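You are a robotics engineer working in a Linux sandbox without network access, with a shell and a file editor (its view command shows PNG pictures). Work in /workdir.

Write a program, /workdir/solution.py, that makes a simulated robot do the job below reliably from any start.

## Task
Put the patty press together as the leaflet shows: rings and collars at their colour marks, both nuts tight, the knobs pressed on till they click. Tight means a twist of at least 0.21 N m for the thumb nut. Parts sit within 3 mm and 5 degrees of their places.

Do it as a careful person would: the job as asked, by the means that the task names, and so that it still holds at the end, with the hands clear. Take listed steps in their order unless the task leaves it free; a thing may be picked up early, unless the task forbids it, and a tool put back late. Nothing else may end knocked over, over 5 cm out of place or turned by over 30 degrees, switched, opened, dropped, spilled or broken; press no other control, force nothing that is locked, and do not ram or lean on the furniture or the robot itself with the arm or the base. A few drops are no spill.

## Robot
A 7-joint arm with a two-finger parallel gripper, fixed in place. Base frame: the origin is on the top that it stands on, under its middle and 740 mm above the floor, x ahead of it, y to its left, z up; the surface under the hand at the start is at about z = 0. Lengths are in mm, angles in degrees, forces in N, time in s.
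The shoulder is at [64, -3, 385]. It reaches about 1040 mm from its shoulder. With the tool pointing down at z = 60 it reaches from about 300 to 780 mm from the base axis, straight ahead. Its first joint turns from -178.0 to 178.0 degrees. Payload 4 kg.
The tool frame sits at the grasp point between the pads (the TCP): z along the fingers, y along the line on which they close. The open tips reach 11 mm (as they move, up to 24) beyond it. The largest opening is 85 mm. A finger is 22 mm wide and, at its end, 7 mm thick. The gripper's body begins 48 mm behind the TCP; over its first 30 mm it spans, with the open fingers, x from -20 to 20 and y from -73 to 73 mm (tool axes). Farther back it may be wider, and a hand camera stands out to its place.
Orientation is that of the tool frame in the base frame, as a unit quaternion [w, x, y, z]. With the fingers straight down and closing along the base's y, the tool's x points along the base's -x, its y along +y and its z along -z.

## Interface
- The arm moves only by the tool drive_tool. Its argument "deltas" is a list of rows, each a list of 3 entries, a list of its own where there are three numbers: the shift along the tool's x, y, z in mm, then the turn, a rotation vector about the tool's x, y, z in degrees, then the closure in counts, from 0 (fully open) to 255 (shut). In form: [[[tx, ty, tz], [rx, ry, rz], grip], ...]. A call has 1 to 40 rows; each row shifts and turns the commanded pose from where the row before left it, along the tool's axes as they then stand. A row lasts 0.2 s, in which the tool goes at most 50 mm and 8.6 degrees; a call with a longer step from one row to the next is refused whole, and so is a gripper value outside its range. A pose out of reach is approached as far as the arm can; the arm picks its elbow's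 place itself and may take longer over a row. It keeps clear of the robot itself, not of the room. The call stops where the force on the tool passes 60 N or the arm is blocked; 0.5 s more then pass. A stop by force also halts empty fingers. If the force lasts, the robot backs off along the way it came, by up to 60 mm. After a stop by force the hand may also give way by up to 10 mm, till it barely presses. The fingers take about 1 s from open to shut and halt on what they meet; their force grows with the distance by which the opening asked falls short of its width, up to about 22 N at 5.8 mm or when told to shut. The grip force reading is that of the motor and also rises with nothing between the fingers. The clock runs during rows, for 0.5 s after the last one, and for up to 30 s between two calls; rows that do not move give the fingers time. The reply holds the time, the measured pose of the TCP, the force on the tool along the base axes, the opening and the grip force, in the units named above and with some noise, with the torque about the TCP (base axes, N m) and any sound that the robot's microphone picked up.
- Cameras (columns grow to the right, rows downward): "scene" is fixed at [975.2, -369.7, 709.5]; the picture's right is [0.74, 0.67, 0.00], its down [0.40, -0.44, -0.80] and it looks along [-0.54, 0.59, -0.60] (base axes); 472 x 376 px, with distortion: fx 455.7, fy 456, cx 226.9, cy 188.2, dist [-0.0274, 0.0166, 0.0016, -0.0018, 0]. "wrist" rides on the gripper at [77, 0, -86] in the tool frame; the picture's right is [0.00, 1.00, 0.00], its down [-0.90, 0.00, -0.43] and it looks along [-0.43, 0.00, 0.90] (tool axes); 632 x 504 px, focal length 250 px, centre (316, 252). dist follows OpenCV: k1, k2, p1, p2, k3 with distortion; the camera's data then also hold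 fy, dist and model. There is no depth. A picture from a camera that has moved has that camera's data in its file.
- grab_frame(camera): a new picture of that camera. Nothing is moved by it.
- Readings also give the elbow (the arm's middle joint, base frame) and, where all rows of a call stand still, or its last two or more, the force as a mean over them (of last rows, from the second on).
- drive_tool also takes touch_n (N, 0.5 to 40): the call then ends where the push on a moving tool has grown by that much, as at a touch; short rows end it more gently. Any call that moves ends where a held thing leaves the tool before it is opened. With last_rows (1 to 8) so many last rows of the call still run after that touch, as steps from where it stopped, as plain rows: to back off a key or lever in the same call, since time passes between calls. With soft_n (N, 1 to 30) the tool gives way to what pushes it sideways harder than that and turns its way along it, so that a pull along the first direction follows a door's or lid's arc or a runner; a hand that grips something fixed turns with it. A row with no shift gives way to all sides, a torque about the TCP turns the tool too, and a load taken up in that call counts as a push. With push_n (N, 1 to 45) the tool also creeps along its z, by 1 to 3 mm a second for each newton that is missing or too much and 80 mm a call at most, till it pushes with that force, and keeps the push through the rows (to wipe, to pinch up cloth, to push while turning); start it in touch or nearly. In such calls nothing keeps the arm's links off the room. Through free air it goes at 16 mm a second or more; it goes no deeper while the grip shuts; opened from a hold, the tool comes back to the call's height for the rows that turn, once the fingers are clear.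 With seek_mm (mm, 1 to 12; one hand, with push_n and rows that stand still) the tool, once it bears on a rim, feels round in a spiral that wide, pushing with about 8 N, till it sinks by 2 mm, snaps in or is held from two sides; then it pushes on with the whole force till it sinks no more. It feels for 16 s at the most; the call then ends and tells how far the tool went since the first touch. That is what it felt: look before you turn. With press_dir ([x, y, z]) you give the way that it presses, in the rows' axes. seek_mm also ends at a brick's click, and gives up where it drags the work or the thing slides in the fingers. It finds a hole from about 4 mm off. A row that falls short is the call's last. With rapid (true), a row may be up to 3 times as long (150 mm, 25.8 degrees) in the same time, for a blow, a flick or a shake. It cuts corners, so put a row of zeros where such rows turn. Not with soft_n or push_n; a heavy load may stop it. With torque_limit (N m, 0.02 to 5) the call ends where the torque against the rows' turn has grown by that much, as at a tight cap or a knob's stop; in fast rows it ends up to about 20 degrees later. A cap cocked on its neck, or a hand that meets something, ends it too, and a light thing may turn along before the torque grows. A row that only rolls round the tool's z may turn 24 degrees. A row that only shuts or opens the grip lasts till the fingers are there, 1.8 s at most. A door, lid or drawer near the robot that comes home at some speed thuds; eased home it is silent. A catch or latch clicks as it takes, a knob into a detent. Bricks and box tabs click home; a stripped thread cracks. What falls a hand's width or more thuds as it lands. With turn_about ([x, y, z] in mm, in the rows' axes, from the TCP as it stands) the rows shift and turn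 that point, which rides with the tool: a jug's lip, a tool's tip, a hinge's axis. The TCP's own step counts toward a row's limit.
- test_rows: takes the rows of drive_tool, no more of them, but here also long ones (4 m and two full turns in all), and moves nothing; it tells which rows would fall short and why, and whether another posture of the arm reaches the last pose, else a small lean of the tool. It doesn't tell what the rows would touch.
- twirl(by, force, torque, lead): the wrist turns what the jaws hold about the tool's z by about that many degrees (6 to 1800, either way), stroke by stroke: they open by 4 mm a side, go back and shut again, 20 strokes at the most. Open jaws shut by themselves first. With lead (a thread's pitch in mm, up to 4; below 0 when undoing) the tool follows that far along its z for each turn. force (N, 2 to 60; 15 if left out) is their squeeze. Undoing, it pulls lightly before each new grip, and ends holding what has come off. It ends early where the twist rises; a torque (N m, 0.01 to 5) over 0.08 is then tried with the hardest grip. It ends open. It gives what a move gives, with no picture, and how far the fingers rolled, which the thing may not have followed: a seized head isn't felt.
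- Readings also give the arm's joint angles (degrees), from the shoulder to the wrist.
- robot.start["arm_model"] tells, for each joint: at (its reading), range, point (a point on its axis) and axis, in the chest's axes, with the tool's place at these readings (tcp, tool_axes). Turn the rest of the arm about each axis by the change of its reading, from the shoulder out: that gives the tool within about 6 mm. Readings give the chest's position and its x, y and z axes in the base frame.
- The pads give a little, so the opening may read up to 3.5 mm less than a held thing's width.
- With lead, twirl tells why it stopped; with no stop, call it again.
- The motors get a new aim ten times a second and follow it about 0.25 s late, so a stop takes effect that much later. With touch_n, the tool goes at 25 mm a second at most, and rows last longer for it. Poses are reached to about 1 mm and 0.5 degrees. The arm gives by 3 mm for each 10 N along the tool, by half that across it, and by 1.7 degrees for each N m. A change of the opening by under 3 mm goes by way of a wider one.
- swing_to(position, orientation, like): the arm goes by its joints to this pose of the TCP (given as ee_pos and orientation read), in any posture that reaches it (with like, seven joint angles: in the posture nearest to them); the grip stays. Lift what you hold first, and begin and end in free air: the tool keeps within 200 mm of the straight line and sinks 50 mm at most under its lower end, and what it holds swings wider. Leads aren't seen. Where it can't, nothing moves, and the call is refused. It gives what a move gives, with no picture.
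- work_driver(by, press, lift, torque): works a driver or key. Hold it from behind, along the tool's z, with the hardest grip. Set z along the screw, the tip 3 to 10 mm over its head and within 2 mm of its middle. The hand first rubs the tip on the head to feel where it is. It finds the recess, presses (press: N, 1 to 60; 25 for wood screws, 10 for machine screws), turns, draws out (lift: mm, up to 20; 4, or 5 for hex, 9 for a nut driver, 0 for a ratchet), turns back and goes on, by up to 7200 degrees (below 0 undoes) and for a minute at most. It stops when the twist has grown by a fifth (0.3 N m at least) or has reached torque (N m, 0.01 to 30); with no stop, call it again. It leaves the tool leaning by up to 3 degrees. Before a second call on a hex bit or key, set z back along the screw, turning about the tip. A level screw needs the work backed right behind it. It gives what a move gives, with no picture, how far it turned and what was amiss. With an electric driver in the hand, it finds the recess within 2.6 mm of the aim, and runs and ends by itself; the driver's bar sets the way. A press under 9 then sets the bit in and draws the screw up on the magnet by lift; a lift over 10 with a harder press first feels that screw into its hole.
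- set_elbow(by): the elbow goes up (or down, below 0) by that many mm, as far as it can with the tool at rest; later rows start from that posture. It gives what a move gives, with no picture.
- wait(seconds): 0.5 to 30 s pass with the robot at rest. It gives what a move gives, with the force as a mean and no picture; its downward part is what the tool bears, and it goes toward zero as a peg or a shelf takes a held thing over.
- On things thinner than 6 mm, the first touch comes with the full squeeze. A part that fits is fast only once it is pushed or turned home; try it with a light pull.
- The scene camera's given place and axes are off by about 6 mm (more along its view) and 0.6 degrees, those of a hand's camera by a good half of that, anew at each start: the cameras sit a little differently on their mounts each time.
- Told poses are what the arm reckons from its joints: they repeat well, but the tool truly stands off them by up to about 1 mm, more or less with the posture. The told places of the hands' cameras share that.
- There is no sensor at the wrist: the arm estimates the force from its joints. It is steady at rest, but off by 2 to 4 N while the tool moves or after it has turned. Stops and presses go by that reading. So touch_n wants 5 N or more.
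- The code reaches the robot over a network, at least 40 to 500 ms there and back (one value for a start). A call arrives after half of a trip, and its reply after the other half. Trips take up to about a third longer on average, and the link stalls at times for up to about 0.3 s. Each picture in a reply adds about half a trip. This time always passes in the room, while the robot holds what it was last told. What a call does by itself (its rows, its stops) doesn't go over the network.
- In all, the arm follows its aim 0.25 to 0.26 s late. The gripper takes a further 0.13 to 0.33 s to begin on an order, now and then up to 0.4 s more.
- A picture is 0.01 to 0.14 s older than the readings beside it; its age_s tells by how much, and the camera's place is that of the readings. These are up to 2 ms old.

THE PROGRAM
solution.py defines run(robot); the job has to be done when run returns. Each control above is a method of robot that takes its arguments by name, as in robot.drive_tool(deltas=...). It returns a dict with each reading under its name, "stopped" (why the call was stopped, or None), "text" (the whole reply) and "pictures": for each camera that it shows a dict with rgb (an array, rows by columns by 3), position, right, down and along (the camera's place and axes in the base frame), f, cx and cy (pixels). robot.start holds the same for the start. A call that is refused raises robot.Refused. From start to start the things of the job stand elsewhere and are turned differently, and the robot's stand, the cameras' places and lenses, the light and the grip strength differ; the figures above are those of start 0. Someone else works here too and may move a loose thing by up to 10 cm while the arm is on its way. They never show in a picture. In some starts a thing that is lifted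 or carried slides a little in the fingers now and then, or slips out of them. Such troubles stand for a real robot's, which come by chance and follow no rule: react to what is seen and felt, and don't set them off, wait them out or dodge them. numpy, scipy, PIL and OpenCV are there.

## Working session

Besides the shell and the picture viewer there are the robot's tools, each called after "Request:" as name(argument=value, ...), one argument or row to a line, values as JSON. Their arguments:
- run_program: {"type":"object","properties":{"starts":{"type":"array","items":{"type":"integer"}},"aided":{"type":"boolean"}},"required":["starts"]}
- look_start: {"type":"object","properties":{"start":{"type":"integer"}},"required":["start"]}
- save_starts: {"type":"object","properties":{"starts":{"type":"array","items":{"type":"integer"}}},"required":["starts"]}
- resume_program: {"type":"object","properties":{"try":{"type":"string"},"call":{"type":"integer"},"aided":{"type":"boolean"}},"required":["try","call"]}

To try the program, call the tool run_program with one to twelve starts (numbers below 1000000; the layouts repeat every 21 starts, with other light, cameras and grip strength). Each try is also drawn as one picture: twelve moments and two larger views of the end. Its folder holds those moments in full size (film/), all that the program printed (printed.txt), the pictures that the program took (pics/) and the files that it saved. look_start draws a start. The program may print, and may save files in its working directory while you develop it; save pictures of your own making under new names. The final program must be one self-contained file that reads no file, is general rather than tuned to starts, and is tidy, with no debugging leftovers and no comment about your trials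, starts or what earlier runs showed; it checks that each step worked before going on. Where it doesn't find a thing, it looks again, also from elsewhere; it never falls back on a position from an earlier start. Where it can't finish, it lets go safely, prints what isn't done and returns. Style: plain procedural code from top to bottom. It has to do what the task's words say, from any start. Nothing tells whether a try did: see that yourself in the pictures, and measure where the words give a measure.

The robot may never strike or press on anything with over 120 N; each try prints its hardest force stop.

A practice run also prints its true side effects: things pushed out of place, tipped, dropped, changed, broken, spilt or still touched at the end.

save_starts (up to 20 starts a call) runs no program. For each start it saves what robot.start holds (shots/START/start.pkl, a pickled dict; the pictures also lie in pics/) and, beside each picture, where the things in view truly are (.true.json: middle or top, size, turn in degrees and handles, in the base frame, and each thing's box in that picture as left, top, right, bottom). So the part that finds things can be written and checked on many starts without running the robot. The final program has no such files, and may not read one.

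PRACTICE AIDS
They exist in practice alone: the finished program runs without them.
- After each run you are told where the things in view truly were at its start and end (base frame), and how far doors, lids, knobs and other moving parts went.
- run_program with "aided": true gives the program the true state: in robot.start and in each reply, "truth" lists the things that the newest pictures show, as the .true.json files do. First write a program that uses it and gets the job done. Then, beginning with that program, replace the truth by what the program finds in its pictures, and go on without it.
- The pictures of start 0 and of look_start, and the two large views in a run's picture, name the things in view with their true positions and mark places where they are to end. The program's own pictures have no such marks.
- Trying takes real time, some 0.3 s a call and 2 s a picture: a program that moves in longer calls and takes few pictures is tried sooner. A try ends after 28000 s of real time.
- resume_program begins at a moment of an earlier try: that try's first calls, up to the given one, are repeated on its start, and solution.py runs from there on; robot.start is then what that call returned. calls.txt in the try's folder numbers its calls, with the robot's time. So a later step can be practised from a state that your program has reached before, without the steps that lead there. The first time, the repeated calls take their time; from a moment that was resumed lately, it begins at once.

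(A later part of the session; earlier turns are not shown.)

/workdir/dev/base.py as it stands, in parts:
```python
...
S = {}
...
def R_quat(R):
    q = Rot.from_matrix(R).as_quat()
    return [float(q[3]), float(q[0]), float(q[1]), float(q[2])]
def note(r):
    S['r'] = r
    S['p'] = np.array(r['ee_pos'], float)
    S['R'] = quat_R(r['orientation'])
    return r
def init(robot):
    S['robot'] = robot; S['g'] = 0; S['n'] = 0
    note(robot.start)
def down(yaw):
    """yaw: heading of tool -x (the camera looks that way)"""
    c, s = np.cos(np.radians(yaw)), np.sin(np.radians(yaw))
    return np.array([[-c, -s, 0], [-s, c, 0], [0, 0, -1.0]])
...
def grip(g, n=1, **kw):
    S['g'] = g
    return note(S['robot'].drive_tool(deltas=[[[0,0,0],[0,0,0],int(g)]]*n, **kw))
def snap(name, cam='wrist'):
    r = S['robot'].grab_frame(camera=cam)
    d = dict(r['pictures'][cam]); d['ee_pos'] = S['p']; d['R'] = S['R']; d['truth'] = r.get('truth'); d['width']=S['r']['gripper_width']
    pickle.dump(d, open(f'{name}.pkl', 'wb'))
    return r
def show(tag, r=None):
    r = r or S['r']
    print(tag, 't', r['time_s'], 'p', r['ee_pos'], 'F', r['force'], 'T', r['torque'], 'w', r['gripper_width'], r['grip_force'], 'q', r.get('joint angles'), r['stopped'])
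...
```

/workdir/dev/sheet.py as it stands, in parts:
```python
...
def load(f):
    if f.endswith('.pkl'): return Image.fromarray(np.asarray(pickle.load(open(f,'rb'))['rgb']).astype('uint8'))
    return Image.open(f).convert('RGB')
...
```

View /workdir/pics/a.png

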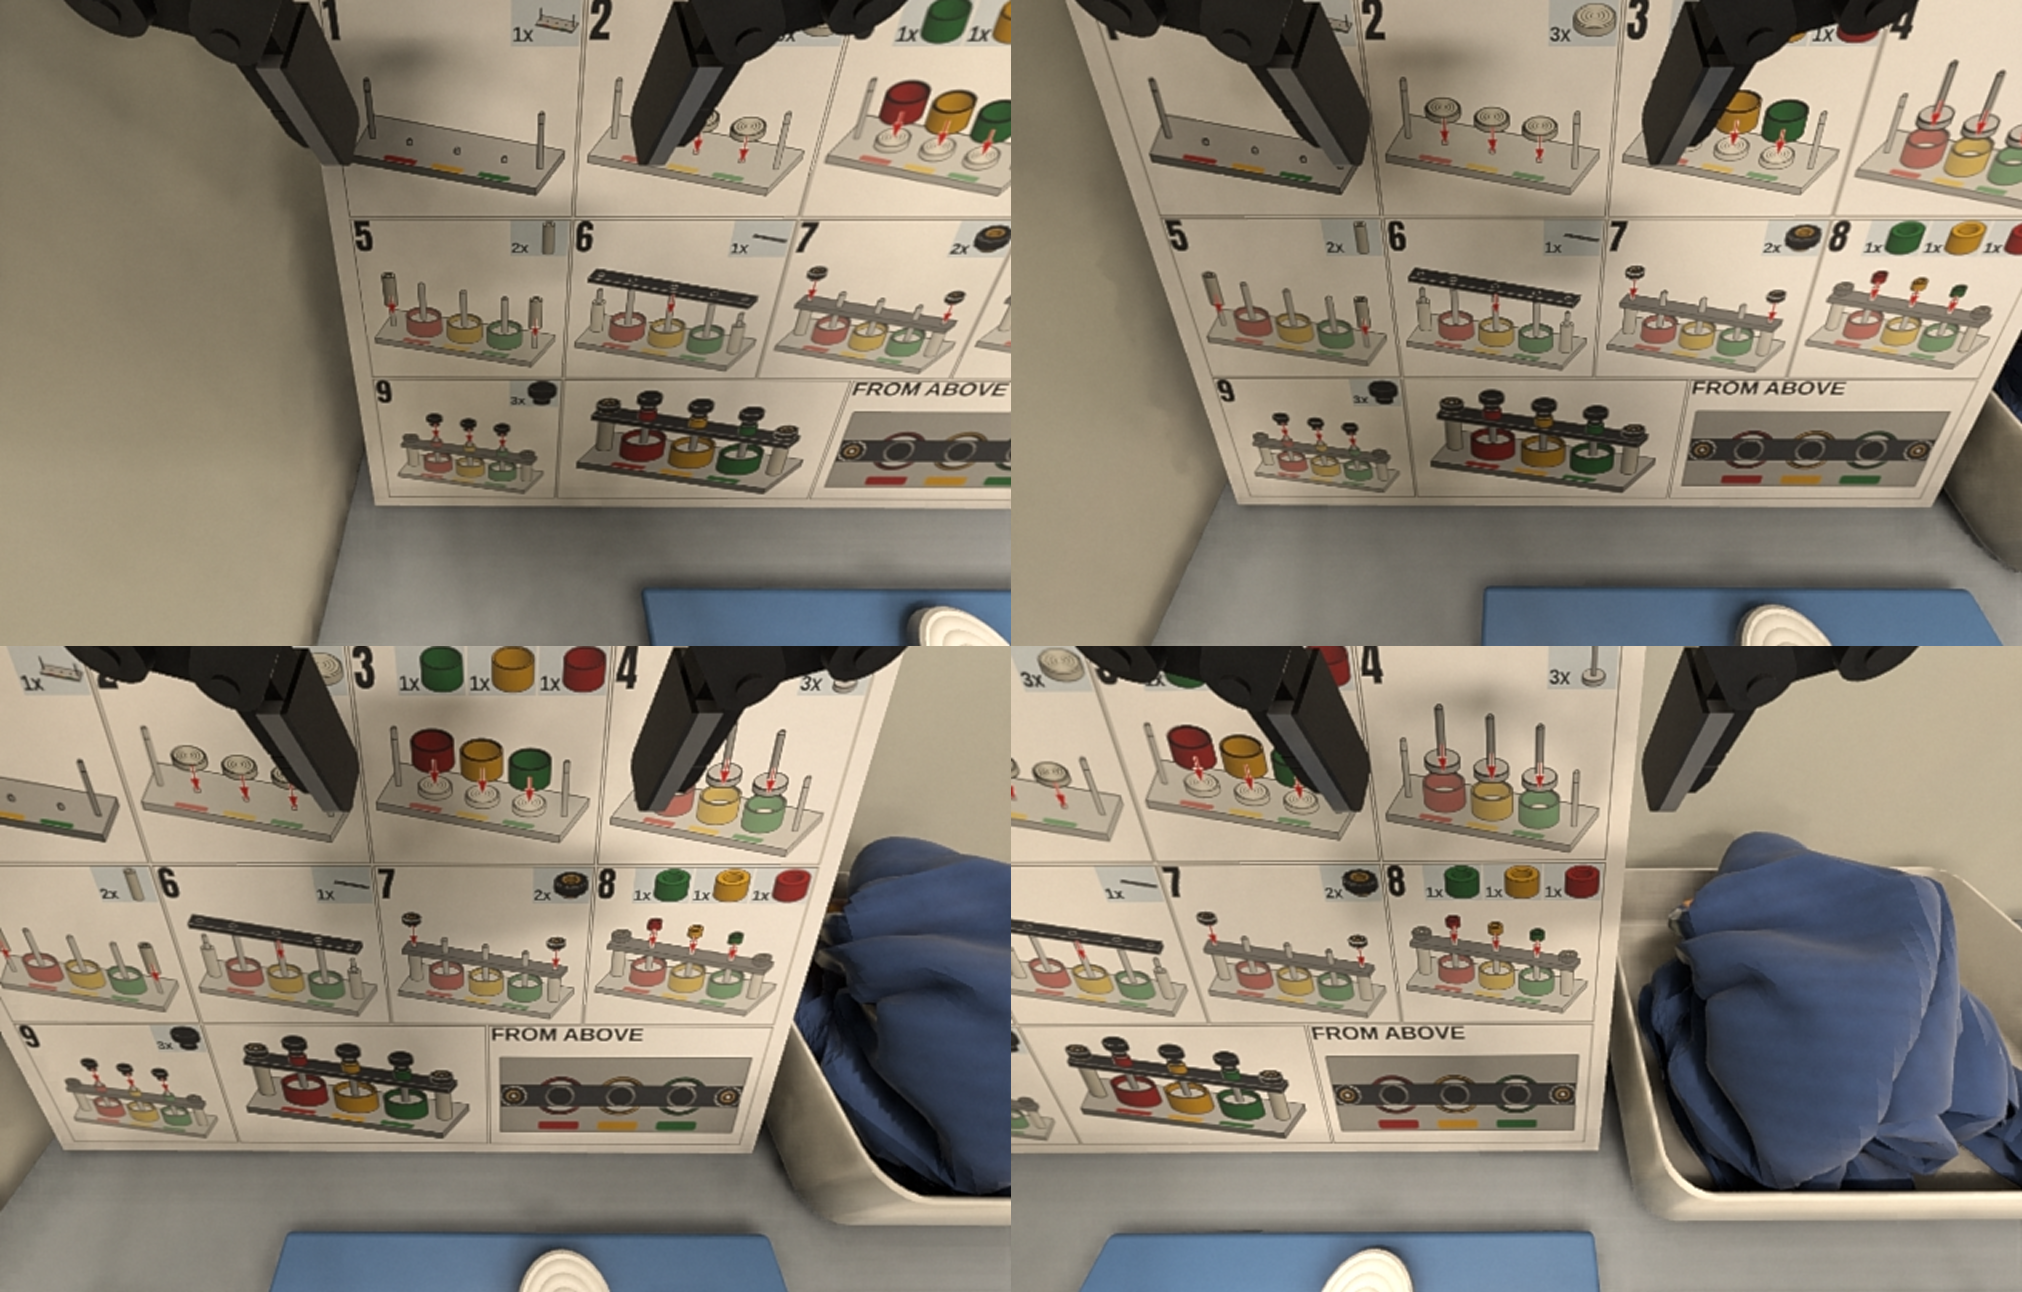

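View /workdir/pics/b.png

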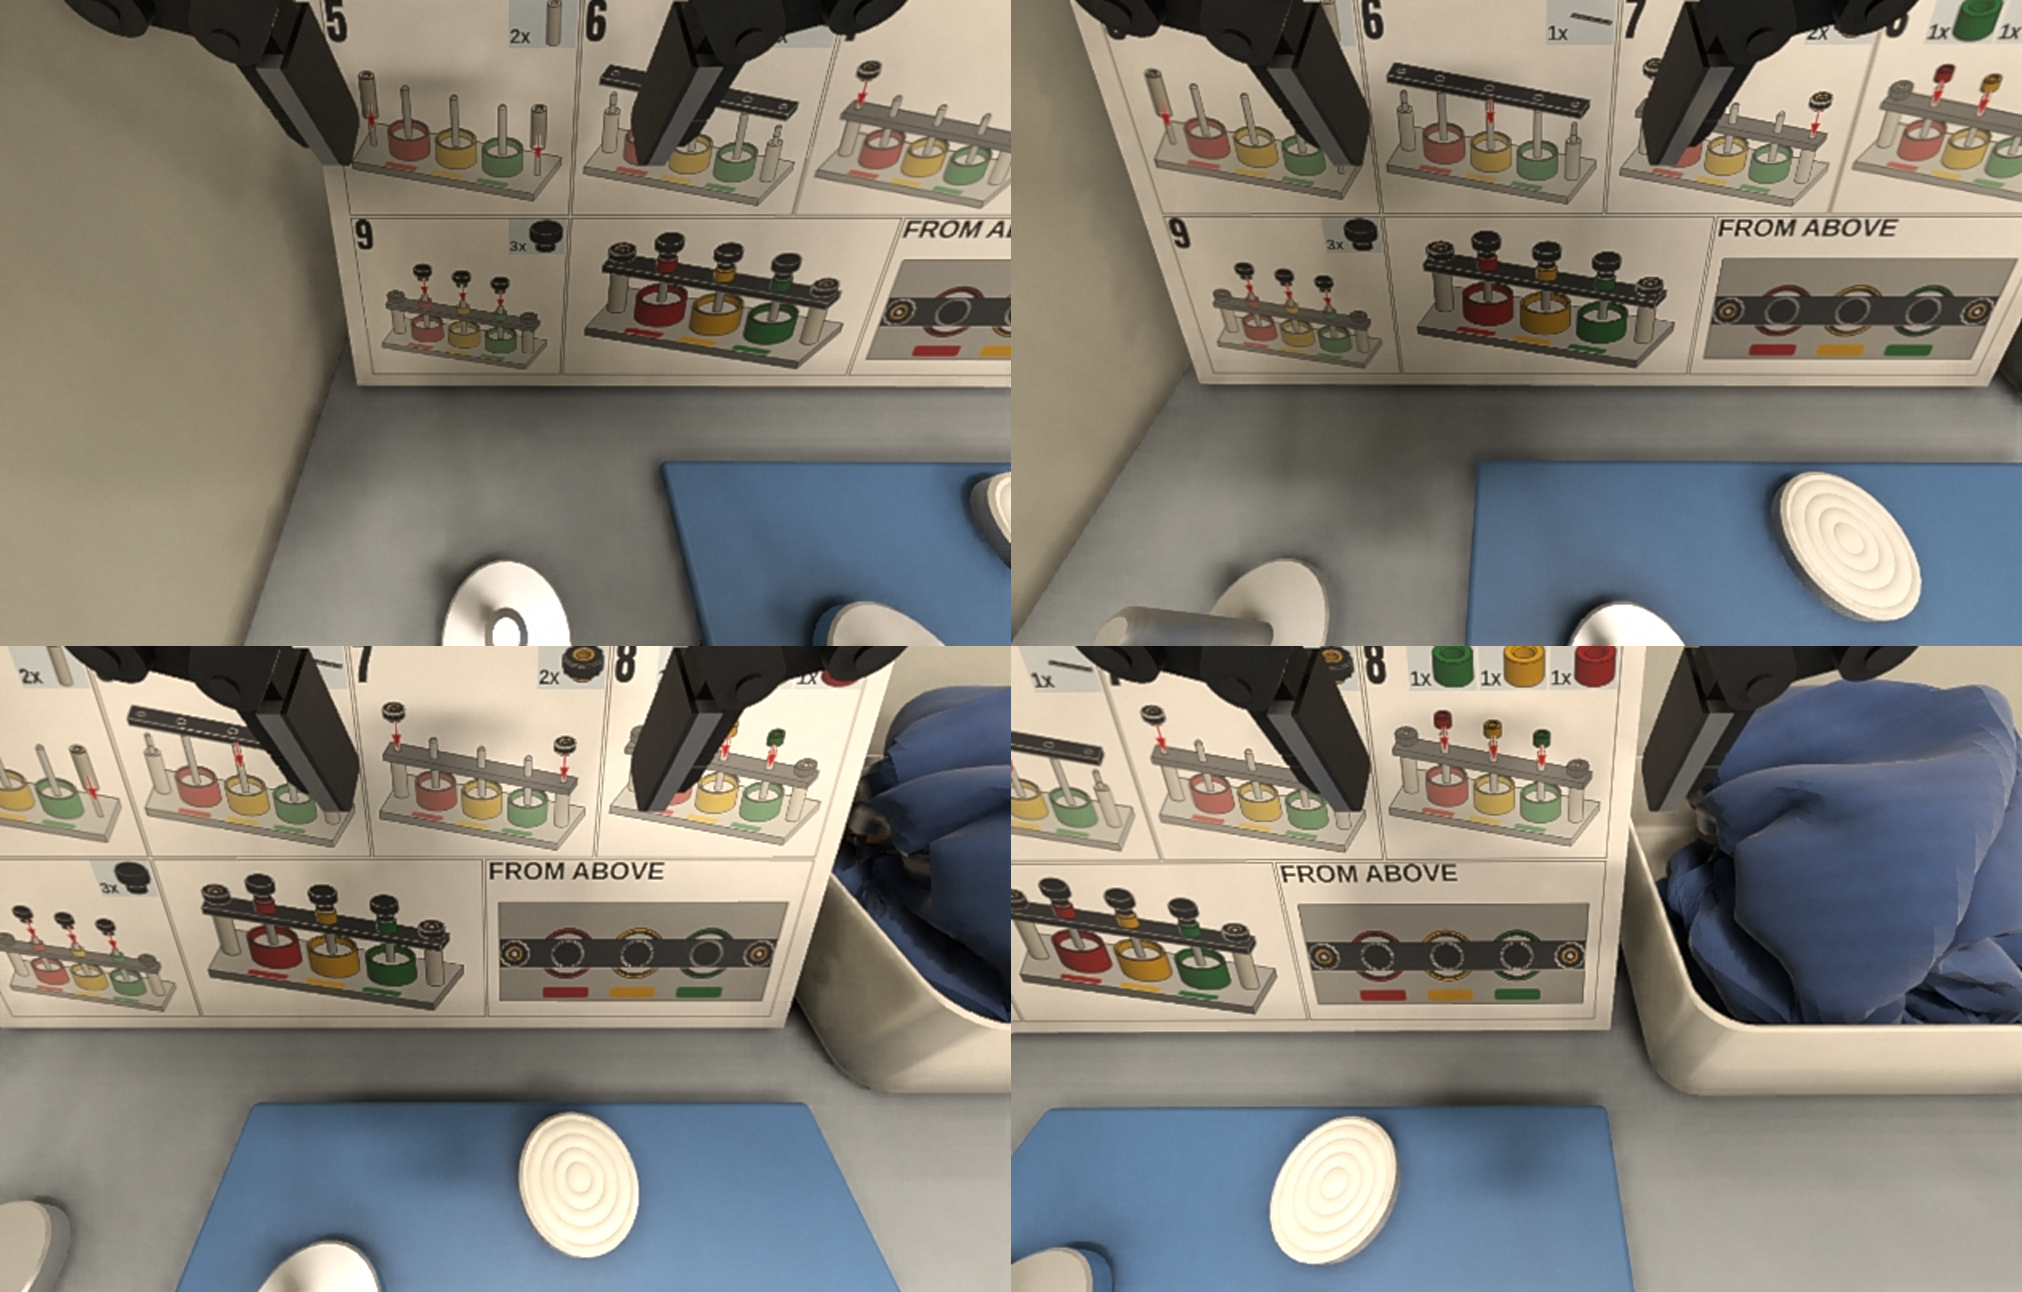

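```bash
cd /workdir
cat >> dev/base.py <<'EOF'
def ik(p, R):
    w = np.array(p) - 309.5 * R[:, 2] - [60, 0, 384.8]
    d = np.linalg.norm(w)
    c = (d * d - 420.8**2 - 314.4**2) / (2 * 420.8 * 314.4)
    if abs(c) > 1: return None
    j1, j4 = np.arctan2(w[1], w[0]), np.arccos(c)
    j2 = np.arctan2(np.hypot(w[0], w[1]), w[2]) - np.arctan2(314.4 * np.sin(j4), 420.8 + 314.4 * c)
    M = Rot.from_euler('ZY', [j1, j2 + j4]).as_matrix().T @ R @ np.diag([-1, -1, 1])
    a, b, g = np.arctan2(M[1,2], M[0,2]), np.arccos(M[2,2]), np.arctan2(M[2,1], -M[2,0])
    return np.degrees([j1, j2, 0, j4, -a, b, -g])
def swing(p, R):
    q = ik(p, R)
    r = note(S['robot'].swing_to(position=[float(x) for x in p], orientation=R_quat(R), like=q.tolist()))
    print('  like', q.round(1).tolist(), 'err', (S['p']-p).round(1), np.degrees(Rot.from_matrix(S['R']@R.T).as_rotvec()).round(2))
    return r
EOF
cat > dev/e3.py <<'EOF'
def run(robot):
    init(robot)
    k=0
    def go(p,R):
        nonlocal k
        try:
            swing(np.array(p,float),R)
        except Exception as e:
            print('ERR',p,e); return
        show(k); snap(f'v{k:02d}'); k+=1
    go((360,200,300),down(180))
    print(S['r']['text'])
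    for yaw in (90,180,270,330): go((356,166,130),down(yaw))
    for yaw in (270,180,100): go((350,285,130),down(yaw))
    for yaw in (100,180,270): go((410,360,130),down(yaw))
    go((560,280,130),down(270))
    for yaw in (270,180,100): go((570,300,70),down(yaw))
    for yaw in (100,180,270): go((600,200,70),down(yaw))
    for yaw in (270,180,90): go((700,250,80),down(yaw))
    go((500,250,200),down(180))
    go((200,300,200),down(240))
    for yaw in (200,270,330): go((110,310,130),down(yaw))
    go((0,320,150),down(270))
    go((300,300,250),down(220))
    for g in (0,50,100,150,200,230,255):
        grip(g); show(f'g{g}'); snap(f'g{g}')
    grip(0)
    go((520,100,200),down(200))
    # side views
    for p,yaw,t in (((560,130,75),80,45),((620,130,75),90,45)):
        R=down(yaw)@Rot.from_rotvec([0,-np.radians(t),0]).as_matrix()
        go((p[0],p[1],150),R); go(p,R)
    go((p[0],p[1],200),R)
EOF
cat dev/base.py dev/e3.py > solution.py
```

```text
(no output)
```

Request:
run_program(
  starts=[0],
  aided=true,
)

```text
start 0: the program ran to its end; ended at 148 s after 82 calls; force stops 0; side effects: none; picture: runs/006_start0/film.png
truly, at the start (base frame, mm): press base middle [356.0, 166.0, 49.0], turned -87.0 degrees; red mould ring middle [139.0, 271.0, 24.0], turned -1.0 degrees; press plunger middle [-166.0, 359.0, 42.0], turned -4.0 degrees; red stem collar middle [610.0, 160.0, 15.0], turned 124.0 degrees; mould disc middle [245.0, 118.0, 6.0], turned 39.0 degrees; yellow mould ring middle [-52.0, 270.0, 24.0], turned 0.0 degrees; press plunger middle [-39.0, 347.0, 50.0], turned 130.0 degrees; yellow stem collar middle [657.0, 194.0, 15.0], turned 75.0 degrees; mould disc middle [52.0, 389.0, 14.0], turned -82.0 degrees;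 green mould ring middle [46.0, 272.0, 24.0], turned -114.0 degrees; press plunger middle [366.0, 350.0, 42.0], turned -177.0 degrees; green stem collar middle [563.0, 132.0, 15.0], turned 2.0 degrees; spacer sleeve middle [447.0, 373.0, 29.0], turned -168.0 degrees; spacer sleeve middle [795.0, 130.0, 29.0], turned 76.0 degrees; press bridge middle [725.0, 275.0, 25.0], turned 90.0 degrees; plunger knob middle [528.0, 209.0, 21.0], turned -107.0 degrees
truly, at the end (base frame, mm): press base middle [356.0, 166.0, 49.0], turned -87.0 degrees; red stem collar middle [610.0, 160.0, 15.0], turned 124.0 degrees; mould disc middle [245.0, 118.0, 6.0], turned 39.0 degrees; yellow stem collar middle [657.0, 194.0, 15.0], turned 75.0 degrees; press plunger middle [366.0, 350.0, 42.0], turned -177.0 degrees; green stem collar middle [563.0, 132.0, 15.0], turned 2.0 degrees; spacer sleeve middle [447.0, 373.0, 29.0], turned -168.0 degrees; spacer sleeve middle [795.0, 130.0, 29.0], turned 76.0 degrees; press bridge middle [725.0, 275.0, 25.0], turned 90.0 degrees; plunger knob middle [528.0, 209.0, 21.0], turned -107.0 degrees; plunger knob middle [596.0, 240.0, 21.0], turned 0.0 degrees; plunger knob middle [656.0, 267.0, 21.0], turned -143.0 degrees; thumb nut middle [540.0, 310.0, 16.0], turned 0.0 degrees; thumb nut middle [604.0, 323.0, 16.0], turned -162.0 degrees; knob board middle [635.0, 275.0, 12.0], turned 0.0 degrees; yellow drying cloth middle [998.0, 94.0, 23.0], its own corners [[913.0, 212.0, 1.0], [1023.0, 192.0, 1.0], [984.0, -2.0, 32.0], [929.0, 85.0, 9.0]], 23% lying open
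300.3, 300.0, 250.3] F [-5.5, 1.6, 4.0] T [0.02, -1.1, -0.05] w 85.1 0.1 q [51.9, 21.6, 1.1, 111.8, -0.7, 46.5, -10.1] None
g0 t 122.8 p [300.0, 300.1, 250.1] F [-5.3, 0.8, 4.2] T [0.21, -1.09, -0.1] w 85.1 0.1 q [52.0, 21.6, 1.3, 111.8, -0.8, 46.4, -10.5] None
g50 t 124.2 p [300.0, 300.1, 250.1] F [-5.3, 0.8, 4.1] T [0.21, -1.09, -0.03] w 68.3 0.0 q [52.0, 21.6, 1.3, 111.8, -0.8, 46.4, -10.5] None
g100 t 125.6 p [300.1, 300.1, 250.0] F [-5.4, 0.8, 4.0] T [0.26, -1.15, -0.02] w 52.5 0.1 q [52.0, 21.6, 1.3, 111.8, -0.8, 46.4, -10.5] None
g150 t 127.4 p [300.1, 300.1, 250.0] F [-5.2, 0.8, 4.0] T [0.24, -1.18, -0.01] w 35.3 0.0 q [52.0, 21.7, 1.3, 111.8, -0.8, 46.4, -10.5] None
g200 t 129.0 p [300.1, 300.1, 250.0] F [-5.1, 0.8, 4.0] T [0.26, -1.15, -0.03] w 18.2 0.0 q [52.0, 21.6, 1.3, 111.8, -0.8, 46.4, -10.5] None
g230 t 130.5 p [300.1, 300.1, 250.0] F [-5.1, 1.1, 4.1] T [0.22, -1.16, -0.04] w 8.2 0.0 q [52.0, 21.7, 1.3, 111.8, -0.7, 46.4, -10.5] None
g255 t 131.9 p [300.1, 300.1, 249.9] F [-4.8, 1.2, 4.5] T [0.22, -1.13, -0.04] w 0.0 16.3 q [52.0, 21.7, 1.3, 111.8, -0.8, 46.4, -10.5] None
  like [12.3, 35.5, 0.0, 98.4, -0.0, 46.1, 7.7] err [ 0.6 -0.2 -0.5] [-0.15  0.21  0.17]
27 t 136.7 p [520.6, 99.8, 199.5] F [-3.7, 3.0, 5.6] T [-0.11, -0.82, -0.03] w 85.1 0.0 q [12.3, 35.7, 0.1, 98.2, 0.1, 46.3, 8.0] None
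  like [-10.5, 51.1, 0.0, 102.0, -65.3, 51.1, -35.6] err [ 0.3 -0.4  0.2] [-0.05 -0.28 -0.13]
28 t 141.0 p [560.3, 129.6, 150.2] F [-3.7, -2.8, 5.2] T [0.03, -0.88, -0.29] w 85.1 0.1 q [-11.1, 51.0, -0.6, 102.2, -65.0, 50.6, -35.4] None
  like [-10.5, 60.7, 0.0, 100.2, -71.4, 48.2, -26.0] err [-0.4  0.   0.2] [-0.03 -0.13 -0.06]
29 t 142.6 p [559.6, 130.0, 75.2] F [-2.3, -2.2, 6.4] T [-0.3, -0.49, -0.23] w 85.1 0.0 q [-11.0, 60.7, -0.5, 100.4, -71.2, 47.8, -25.8] None
  like [-9.0, 58.5, 0.0, 80.0, -51.7, 62.8, -47.3] err [ 0.3  0.6 -0.7] [-0.1  -0.12 -0.14]
30 t 144.7 p [620.3, 130.6, 149.3] F [-3.3, -2.0, 4.5] T [0.08, -0.72, -0.5] w 85.1 0.0 q [-9.0, 58.5, 0.1, 80.1, -51.8, 62.8, -47.2] None
  like [-9.0, 66.7, 0.0, 78.3, -54.6, 59.0, -41.4] err [ 0.1 -0.1 -0.6] [ 0.05  0.03 -0.07]
31 t 146.2 p [620.1, 129.9, 74.4] F [-3.3, -2.0, 5.9] T [-0.13, -0.68, -0.44] w 85.1 0.0 q [-9.8, 66.8, -1.2, 78.2, -53.6, 58.5, -41.8] None
  like [-9.0, 53.6, 0.0, 79.8, -49.8, 66.1, -51.7] err [-0.4  0.4  0.5] [-0.1  -0.12 -0.14]
32 t 147.8 p [619.6, 130.4, 200.5] F [-2.1, -2.1, 5.3] T [-0.15, -0.65, -0.36] w 85.1 0.0 q [-8.8, 53.3, 0.5, 80.2, -50.1, 66.1, -51.4] None
```

```bash
cd /workdir/runs/006_start0; head -30 printed.txt | cut -c1-200; python3 -c "
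import pickle,numpy as np,cv2
from PIL import Image
from scipy.spatial.transform import Rotation as Rot
V=[pickle.load(open(f'v{k:02d}.pkl','rb')) for k in range(33)]
np.set_printoptions(precision=3,suppress=True)
for v in V[:20]:
    C=np.array([v['right'],v['down'],v['along']]).T
    print(v['position'],v['R'].T@(v['position']-v['ee_pos']),Rot.from_matrix(v['R'].T@C).as_euler('xyz',degrees=True),v['age_s'])
def sh(ks,n):
    a=[V[k]['rgb'][:400] for k in ks]
    Image.fromarray(np.vstack([np.hstack(a[i:i+3]) for i in range(0,len(a),3)])).save(f'/workdir/pics/{n}.png')
sh([1,2,3,5,9,13,14,16,19],'a');sh([18,20,23,24,29,31],'b')
for v in V:
  for t in v['truth']:
    if not any(k in t['name'] for k in ('collar','ring','disc','press','sleeve','knob ','plunger')) or 'board' in t['name']: print({k:t[k] for k in t if k!='box'})
" | uniq | awk '!s[$0]++' | cut -c1-250
```

```text
  like [33.7, 14.4, 0.0, 111.1, -0.0, 54.4, -33.7] err [-0.4  0.2  0. ] [ 0.11 -0.    0.  ]
0 t 8.5 p [359.6, 200.2, 300.0] F [-4.1, 1.4, 5.8] T [0.19, -1.07, 0.02] w 85.1 0.1 q [34.0, 14.3, 0.8, 111.2, -0.4, 54.5, -33.1] None
time_s: 8.5
ee_pos: [359.6, 200.2, 300.0]
orientation: [-0.001, 1.0, 0.0, 0.0]
force: [-4.1, 1.4, 5.8]
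torque: [0.19, -1.07, 0.02]
gripper_width: 85.1
grip_force: 0.1
joint angles: [34.0, 14.3, 0.8, 111.2, -0.4, 54.5, -33.1]
elbow: [149.1, 54.1, 791.9]
chest position: [0.1, 0.1, 384.9]
chest axes: [[1.0, 0.0, 0.0], [0.0, 1.0, 0.0], [0.0, 0.0, 1.0]]
  like [29.3, 33.6, 0.0, 126.6, 0.0, 19.8, -119.3] err [-0.4 -0.2 -0.5] [0.   0.16 0.  ]
1 t 13.7 p [355.6, 165.8, 129.5] F [-2.8, 0.0, 4.7] T [0.52, -0.62, 0.12] w 85.1 0.1 q [29.8, 33.6, 1.1, 126.6, -2.2, 19.9, -116.7] None
  like [29.3, 33.6, 0.0, 126.6, 0.0, 19.8, -29.3] err [-0.2  0.3 -0.1] [0.11 0.23 0.  ]
2 t 19.2 p [355.8, 166.3, 129.9] F [-4.4, 0.0, 5.5] T [0.55, -1.07, -0.04] w 85.1 0.1 q [29.2, 33.6, 0.4, 126.5, -1.1, 20.0, -27.8] None
  like [29.3, 33.6, 0.0, 126.6, 0.0, 19.8, 60.7] err [-0.2 -0.2 -0.5] [-0.08 -0.08  0.16]
3 t 24.7 p [355.8, 165.8, 129.5] F [-3.4, 1.0, 4.3] T [0.22, -0.88, -0.06] w 85.1 0.1 q [29.4, 33.6, 0.3, 126.7, -0.3, 19.6, 61.3] None
  like [29.3, 33.6, 0.0, 126.6, 0.0, 19.8, 120.7] err [ 0.1  0.  -0.1] [-0.19  0.17 -0.13]
4 t 28.7 p [356.1, 166.0, 129.9] F [-1.4, -1.2, 0.7] T [0.19, -0.41, 0.07] w 85.1 0.1 q [28.5, 33.7, -0.8, 126.4, 1.3, 20.1, 119.5] None
  like [44.5, 37.9, 0.0, 114.0, -0.0, 28.1, 45.5] err [-0.5  0.5 -0.3] [-0.24  0.08  0.32]
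5 t 33.6 p [349.5, 285.5, 129.7] F [-2.4, -0.6, 2.7] T [0.33, -0.66, -0.06] w 85.1 0.0 q [44.8, 38.0, 0.4, 113.8, -0.2, 28.4, 46.0] None
  like [44.5, 37.9, 0.0, 114.0, -0.0, 28.1, -44.5] err [-0.4  0.6 -0.2] [ 0.    0.11 -0.23]
6 t 39.3 p [349.6, 285.6, 129.8] F [-4.6, 1.1, 7.1] T [0.23, -1.14, -0.13] w 85.1 0.1 q [45.0, 37.9, 0.9, 114.0, -1.3, 28.1, -43.3] None
  like [44.5, 37.9, 0.0, 114.0, -0.0, 28.1, -124.5] err [-0.2 -0.5 -0.5] [ 0.01 -0.16 -0.02]
7 t 44.4 p [349.8, 284.5, 129.5] F [-3.3, 0.5, 3.3] T [0.27, -0.79, 0.0] w 85.1 0.0 q [45.6, 37.8, 1.7, 114.3, -1.9, 27.7, -122.6] None
  like [45.8, 45.4, 0.0, 94.5, -0.0, 40.1, -125.8] err [ 0.2 -0.3 -0.3] [-0.06 -0.25 -0.02]
8 t 46.2 p [410.2, 359.7, 129.7] F [-2.7, -0.6, 4.0] T [0.33, -0.76, -0.11] w 85.1 0.1 q [47.5, 45.3, 2.8, 94.7, -2.8, 39.9, -123.4] None
  like [45.8, 45.4, 0.0, 94.5, -0.0, 40.1, -45.8] err [ 0.2  0.  -0.2] [-0.11  0.11 -0.11]
[436.1 199.8 387. ] [ 76.5     0.226 -87.001] [-25.466   0.002  90.058] 0.071
[355.3  89.2 216.3] [ 76.6     0.546 -86.799] [-25.537  -0.075  89.956] 0.084
[432.2 166.3 216.7] [ 76.052  -0.174 -87.105] [-25.347   0.01   90.03 ] 0.066
[355.  242.7 216.1] [ 76.779  -0.46  -86.71 ] [-25.462   0.103  90.111] 0.071
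[289.2 205.  216.9] [ 77.515  -0.23  -86.931] [-25.523   0.141  90.034] 0.095
[348.4 362.3 215.9] [ 76.439  -0.789 -86.524] [-25.484   0.111  90.019] 0.09
[425.9 285.3 216.1] [ 76.128  -0.005 -86.452] [-25.353  -0.049  89.953] 0.094
[362.1 208.9 216.1] [ 76.609   0.741 -86.584] [-25.468  -0.16   90.01 ] 0.095
[422.1 284.3 216.4] [ 76.475   0.989 -86.569] [-25.521  -0.035  89.981] 0.091
[486.3 360.1 216.3] [ 75.927  -0.079 -86.652] [-25.373  -0.024  90.046] 0.095
[409.2 436.6 216.4] [ 76.999  -0.965 -86.403] [-25.52   -0.042  90.078] 0.09
[559.4 356.5 216.8] [ 76.522  -1.332 -87.69 ] [-25.536   0.185  90.058] 0.096
[569.4 377.2 155.9] [ 76.477  -0.886 -86.409] [-25.451   0.009  90.038] 0.07
[646.1 300.3 156.1] [ 75.9    -0.046 -86.501] [-25.407   0.04   89.952] 0.082
[583.  224.3 156.2] [ 76.837   0.914 -86.284] [-25.5    -0.083  89.994] 0.082
[612.4 124.6 156.9] [ 76.166   0.684 -86.799] [-25.378  -0.131  89.991] 0.066
[676.5 200.4 156.4] [ 76.202  -0.322 -86.701] [-25.366   0.009  90.094] 0.079
[599.4 276.9 156.5] [ 77.1    -0.455 -86.702] [-25.507   0.188  90.017] 0.071
[698.8 327.2 166.2] [ 76.878  -1.078 -86.31 ] [-25.487   0.092  90.03 ] 0.098
[776.3 250.2 166.8] [ 76.101  -0.068 -86.4  ] [-25.422  -0.027  90.056] 0.073
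```

View /workdir/pics/a.png

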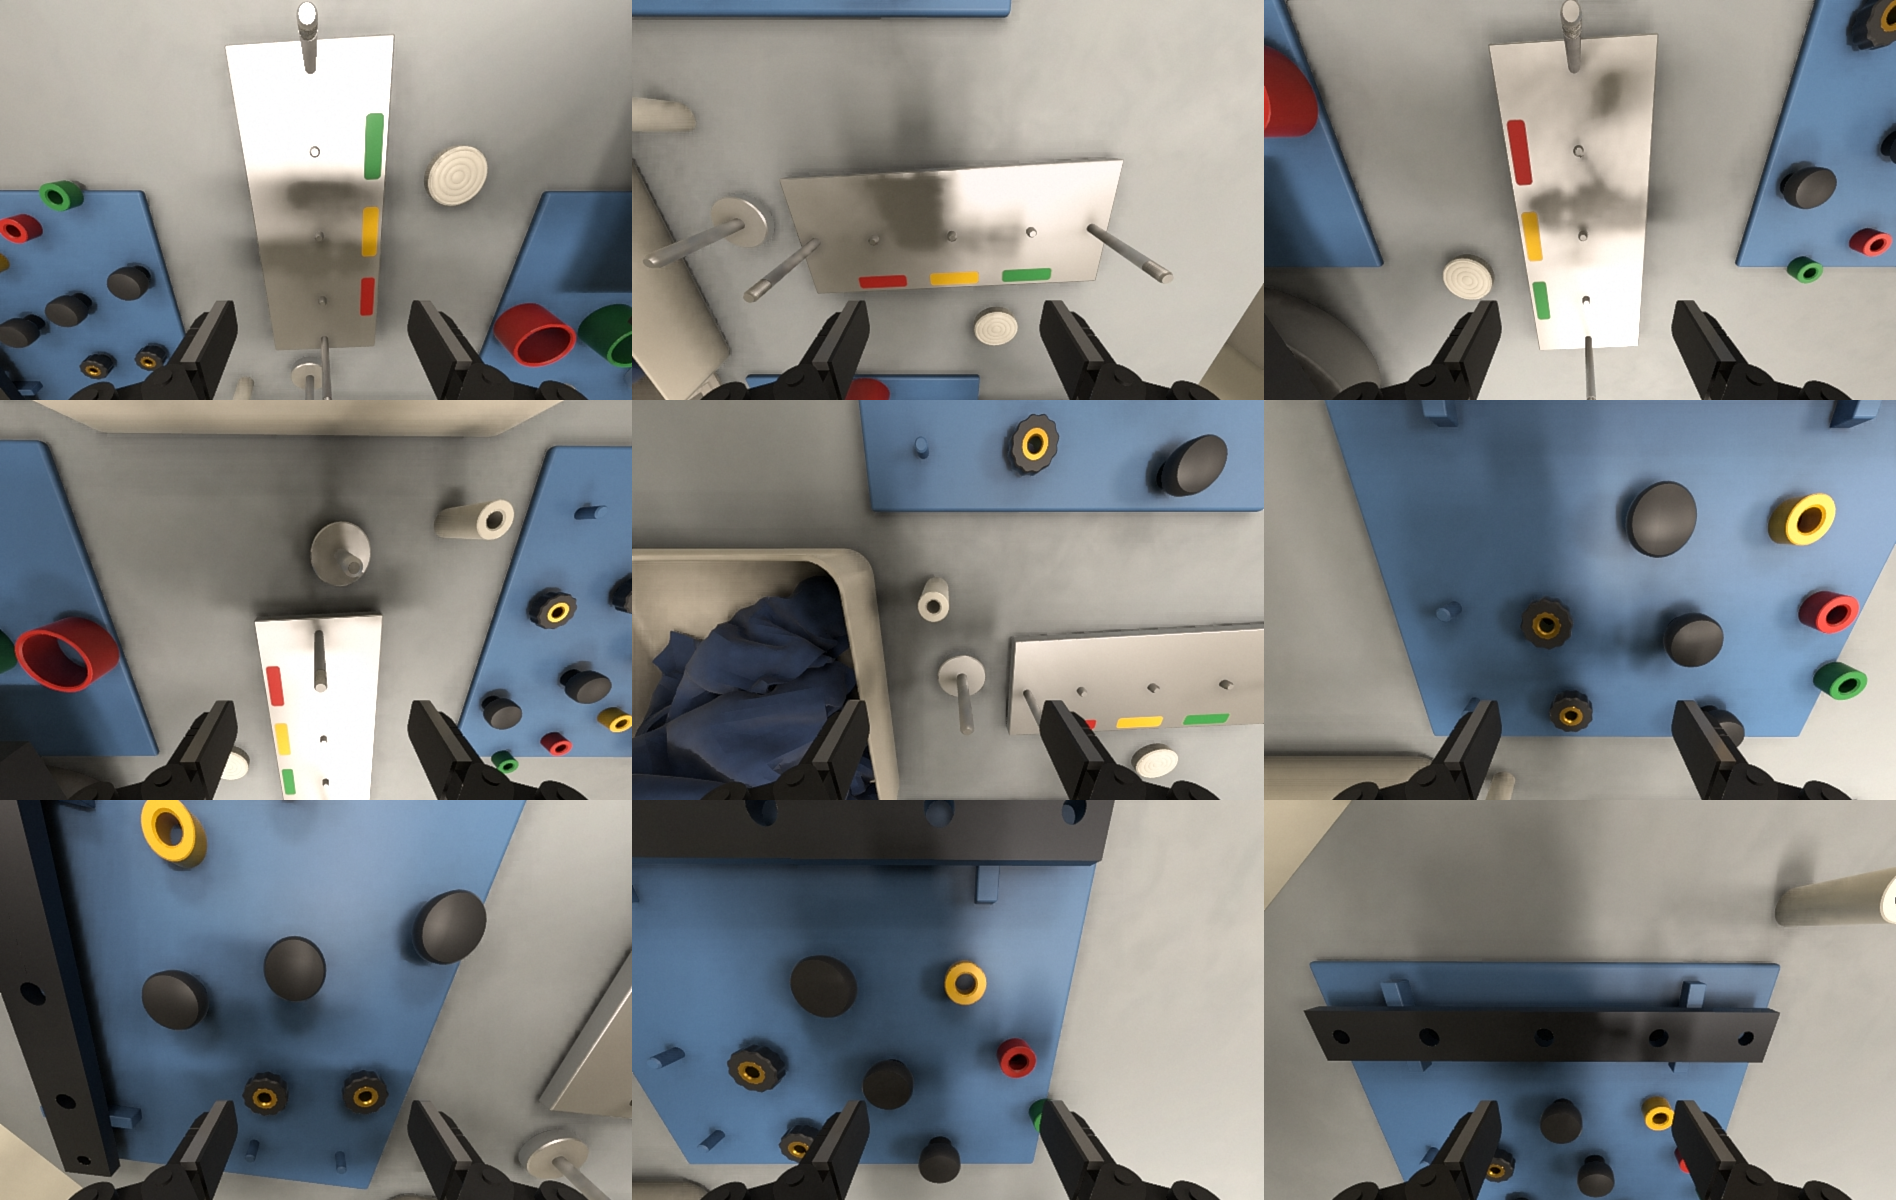

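View /workdir/pics/b.png

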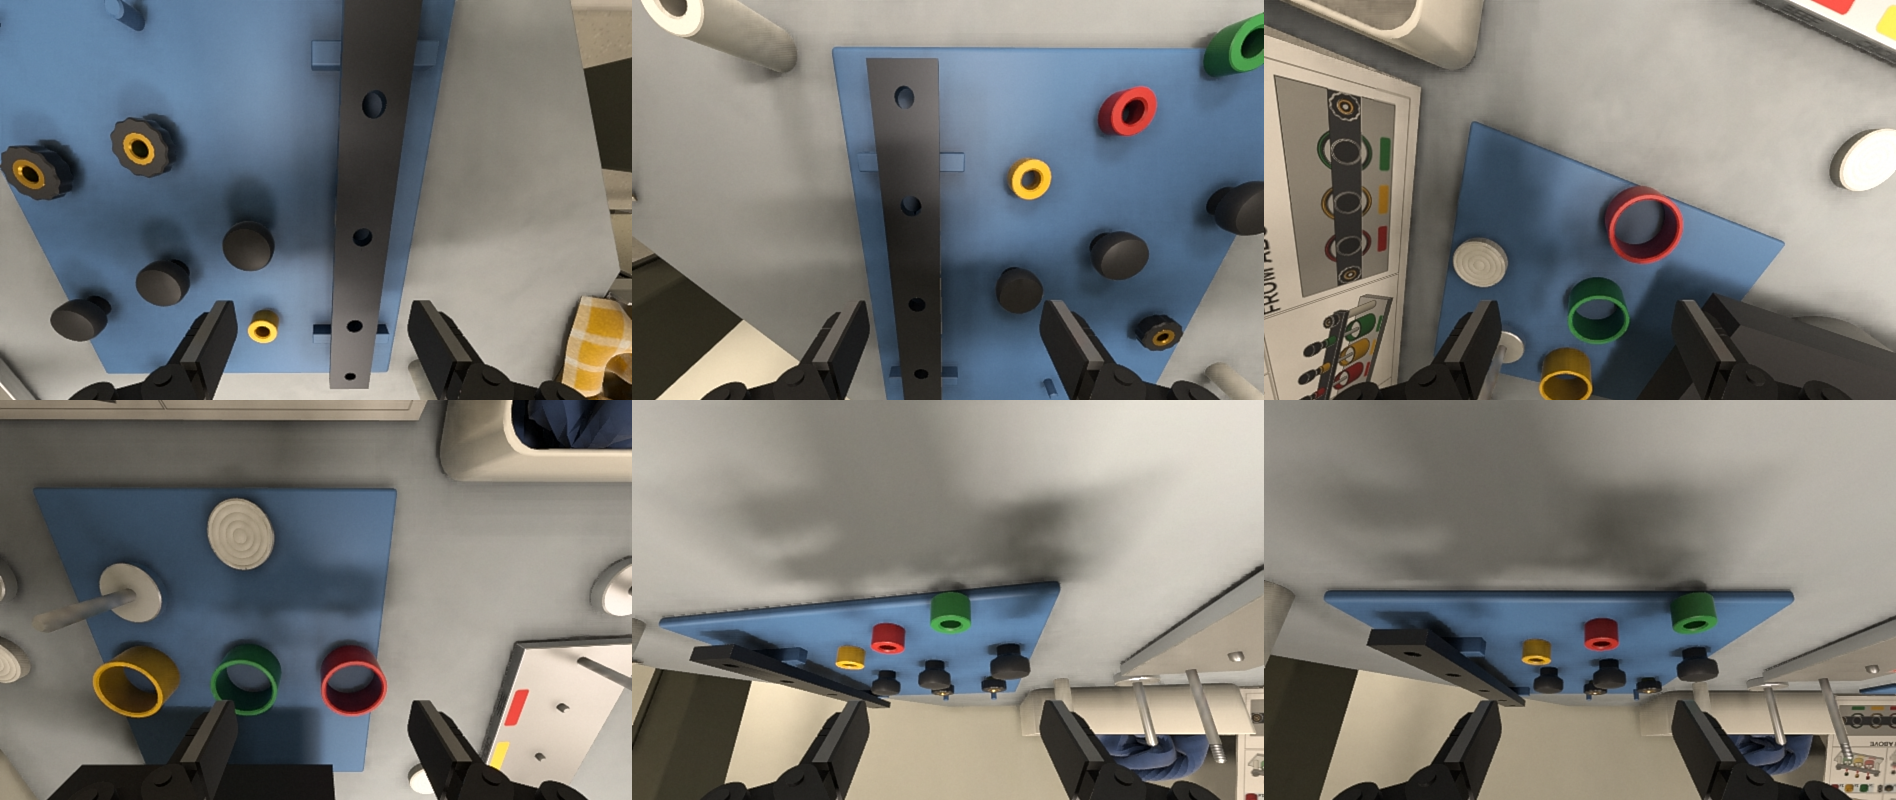

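```bash
cd /workdir/runs/006_start0; python3 -c "
import pickle,numpy as np,cv2
from PIL import Image
V=[pickle.load(open(f'v{k:02d}.pkl','rb')) for k in range(33)]
def crop(k,u,v,r,g=1):
    im=cv2.getRectSubPix(V[k]['rgb'],(2*r,2*r),(u,v))
    im=(255*(im/255.)**g).astype('uint8')
    return cv2.resize(im,(380,380),interpolation=cv2.INTER_CUBIC)
a=[crop(31,433,263,28,.5),crop(31,383,287,20,.5),crop(18,38,172,45,.5),crop(31,430,212,30),crop(31,578,340,30),
crop(2,400,232,15),crop(2,520,265,30),crop(2,75,235,70),crop(5,478,120,45),crop(24,240,135,45),
crop(24,135,280,50),crop(18,372,105,30,.5),crop(20,272,95,45,.5),crop(31,606,270,15),crop(31,512,315,45)]
Image.fromarray(np.vstack([np.hstack(a[i:i+5]) for i in range(0,len(a),5)])).save('/workdir/pics/a.png')
G=[pickle.load(open(f'g{k}.pkl','rb')) for k in (0,50,100,150,200,230,255)]
for v in G: print(v['position'],v['ee_pos'],v['R'].T@(v['position']-v['ee_pos']))
a=[(255*(G[k]['rgb'][230:]/255.)**.6).astype('uint8') for k in (0,2,3,4,5,6)]
Image.fromarray(np.vstack([np.hstack(a[i:i+3]) for i in range(0,len(a),3)])).save('/workdir/pics/b.png')
"
```

```text
[358.4 349.  337.1] [300.  300.1 250.1] [ 76.39166275  -0.33046691 -86.80423178]
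[358.4 349.  337.1] [300.  300.1 250.1] [ 76.39166275  -0.33046691 -86.80423178]
[358.4 349.  337. ] [300.1 300.1 250. ] [ 76.31480141  -0.39443816 -86.80435187]
[358.4 349.  337. ] [300.1 300.1 250. ] [ 76.31480141  -0.39443816 -86.80435187]
[358.5 349.  337. ] [300.1 300.1 250. ] [ 76.39166275  -0.33046691 -86.80423178]
[358.5 349.  337. ] [300.1 300.1 250. ] [ 76.39166275  -0.33046691 -86.80423178]
[358.5 349.  336.9] [300.1 300.1 249.9] [ 76.39166275  -0.33046691 -86.80423178]
```

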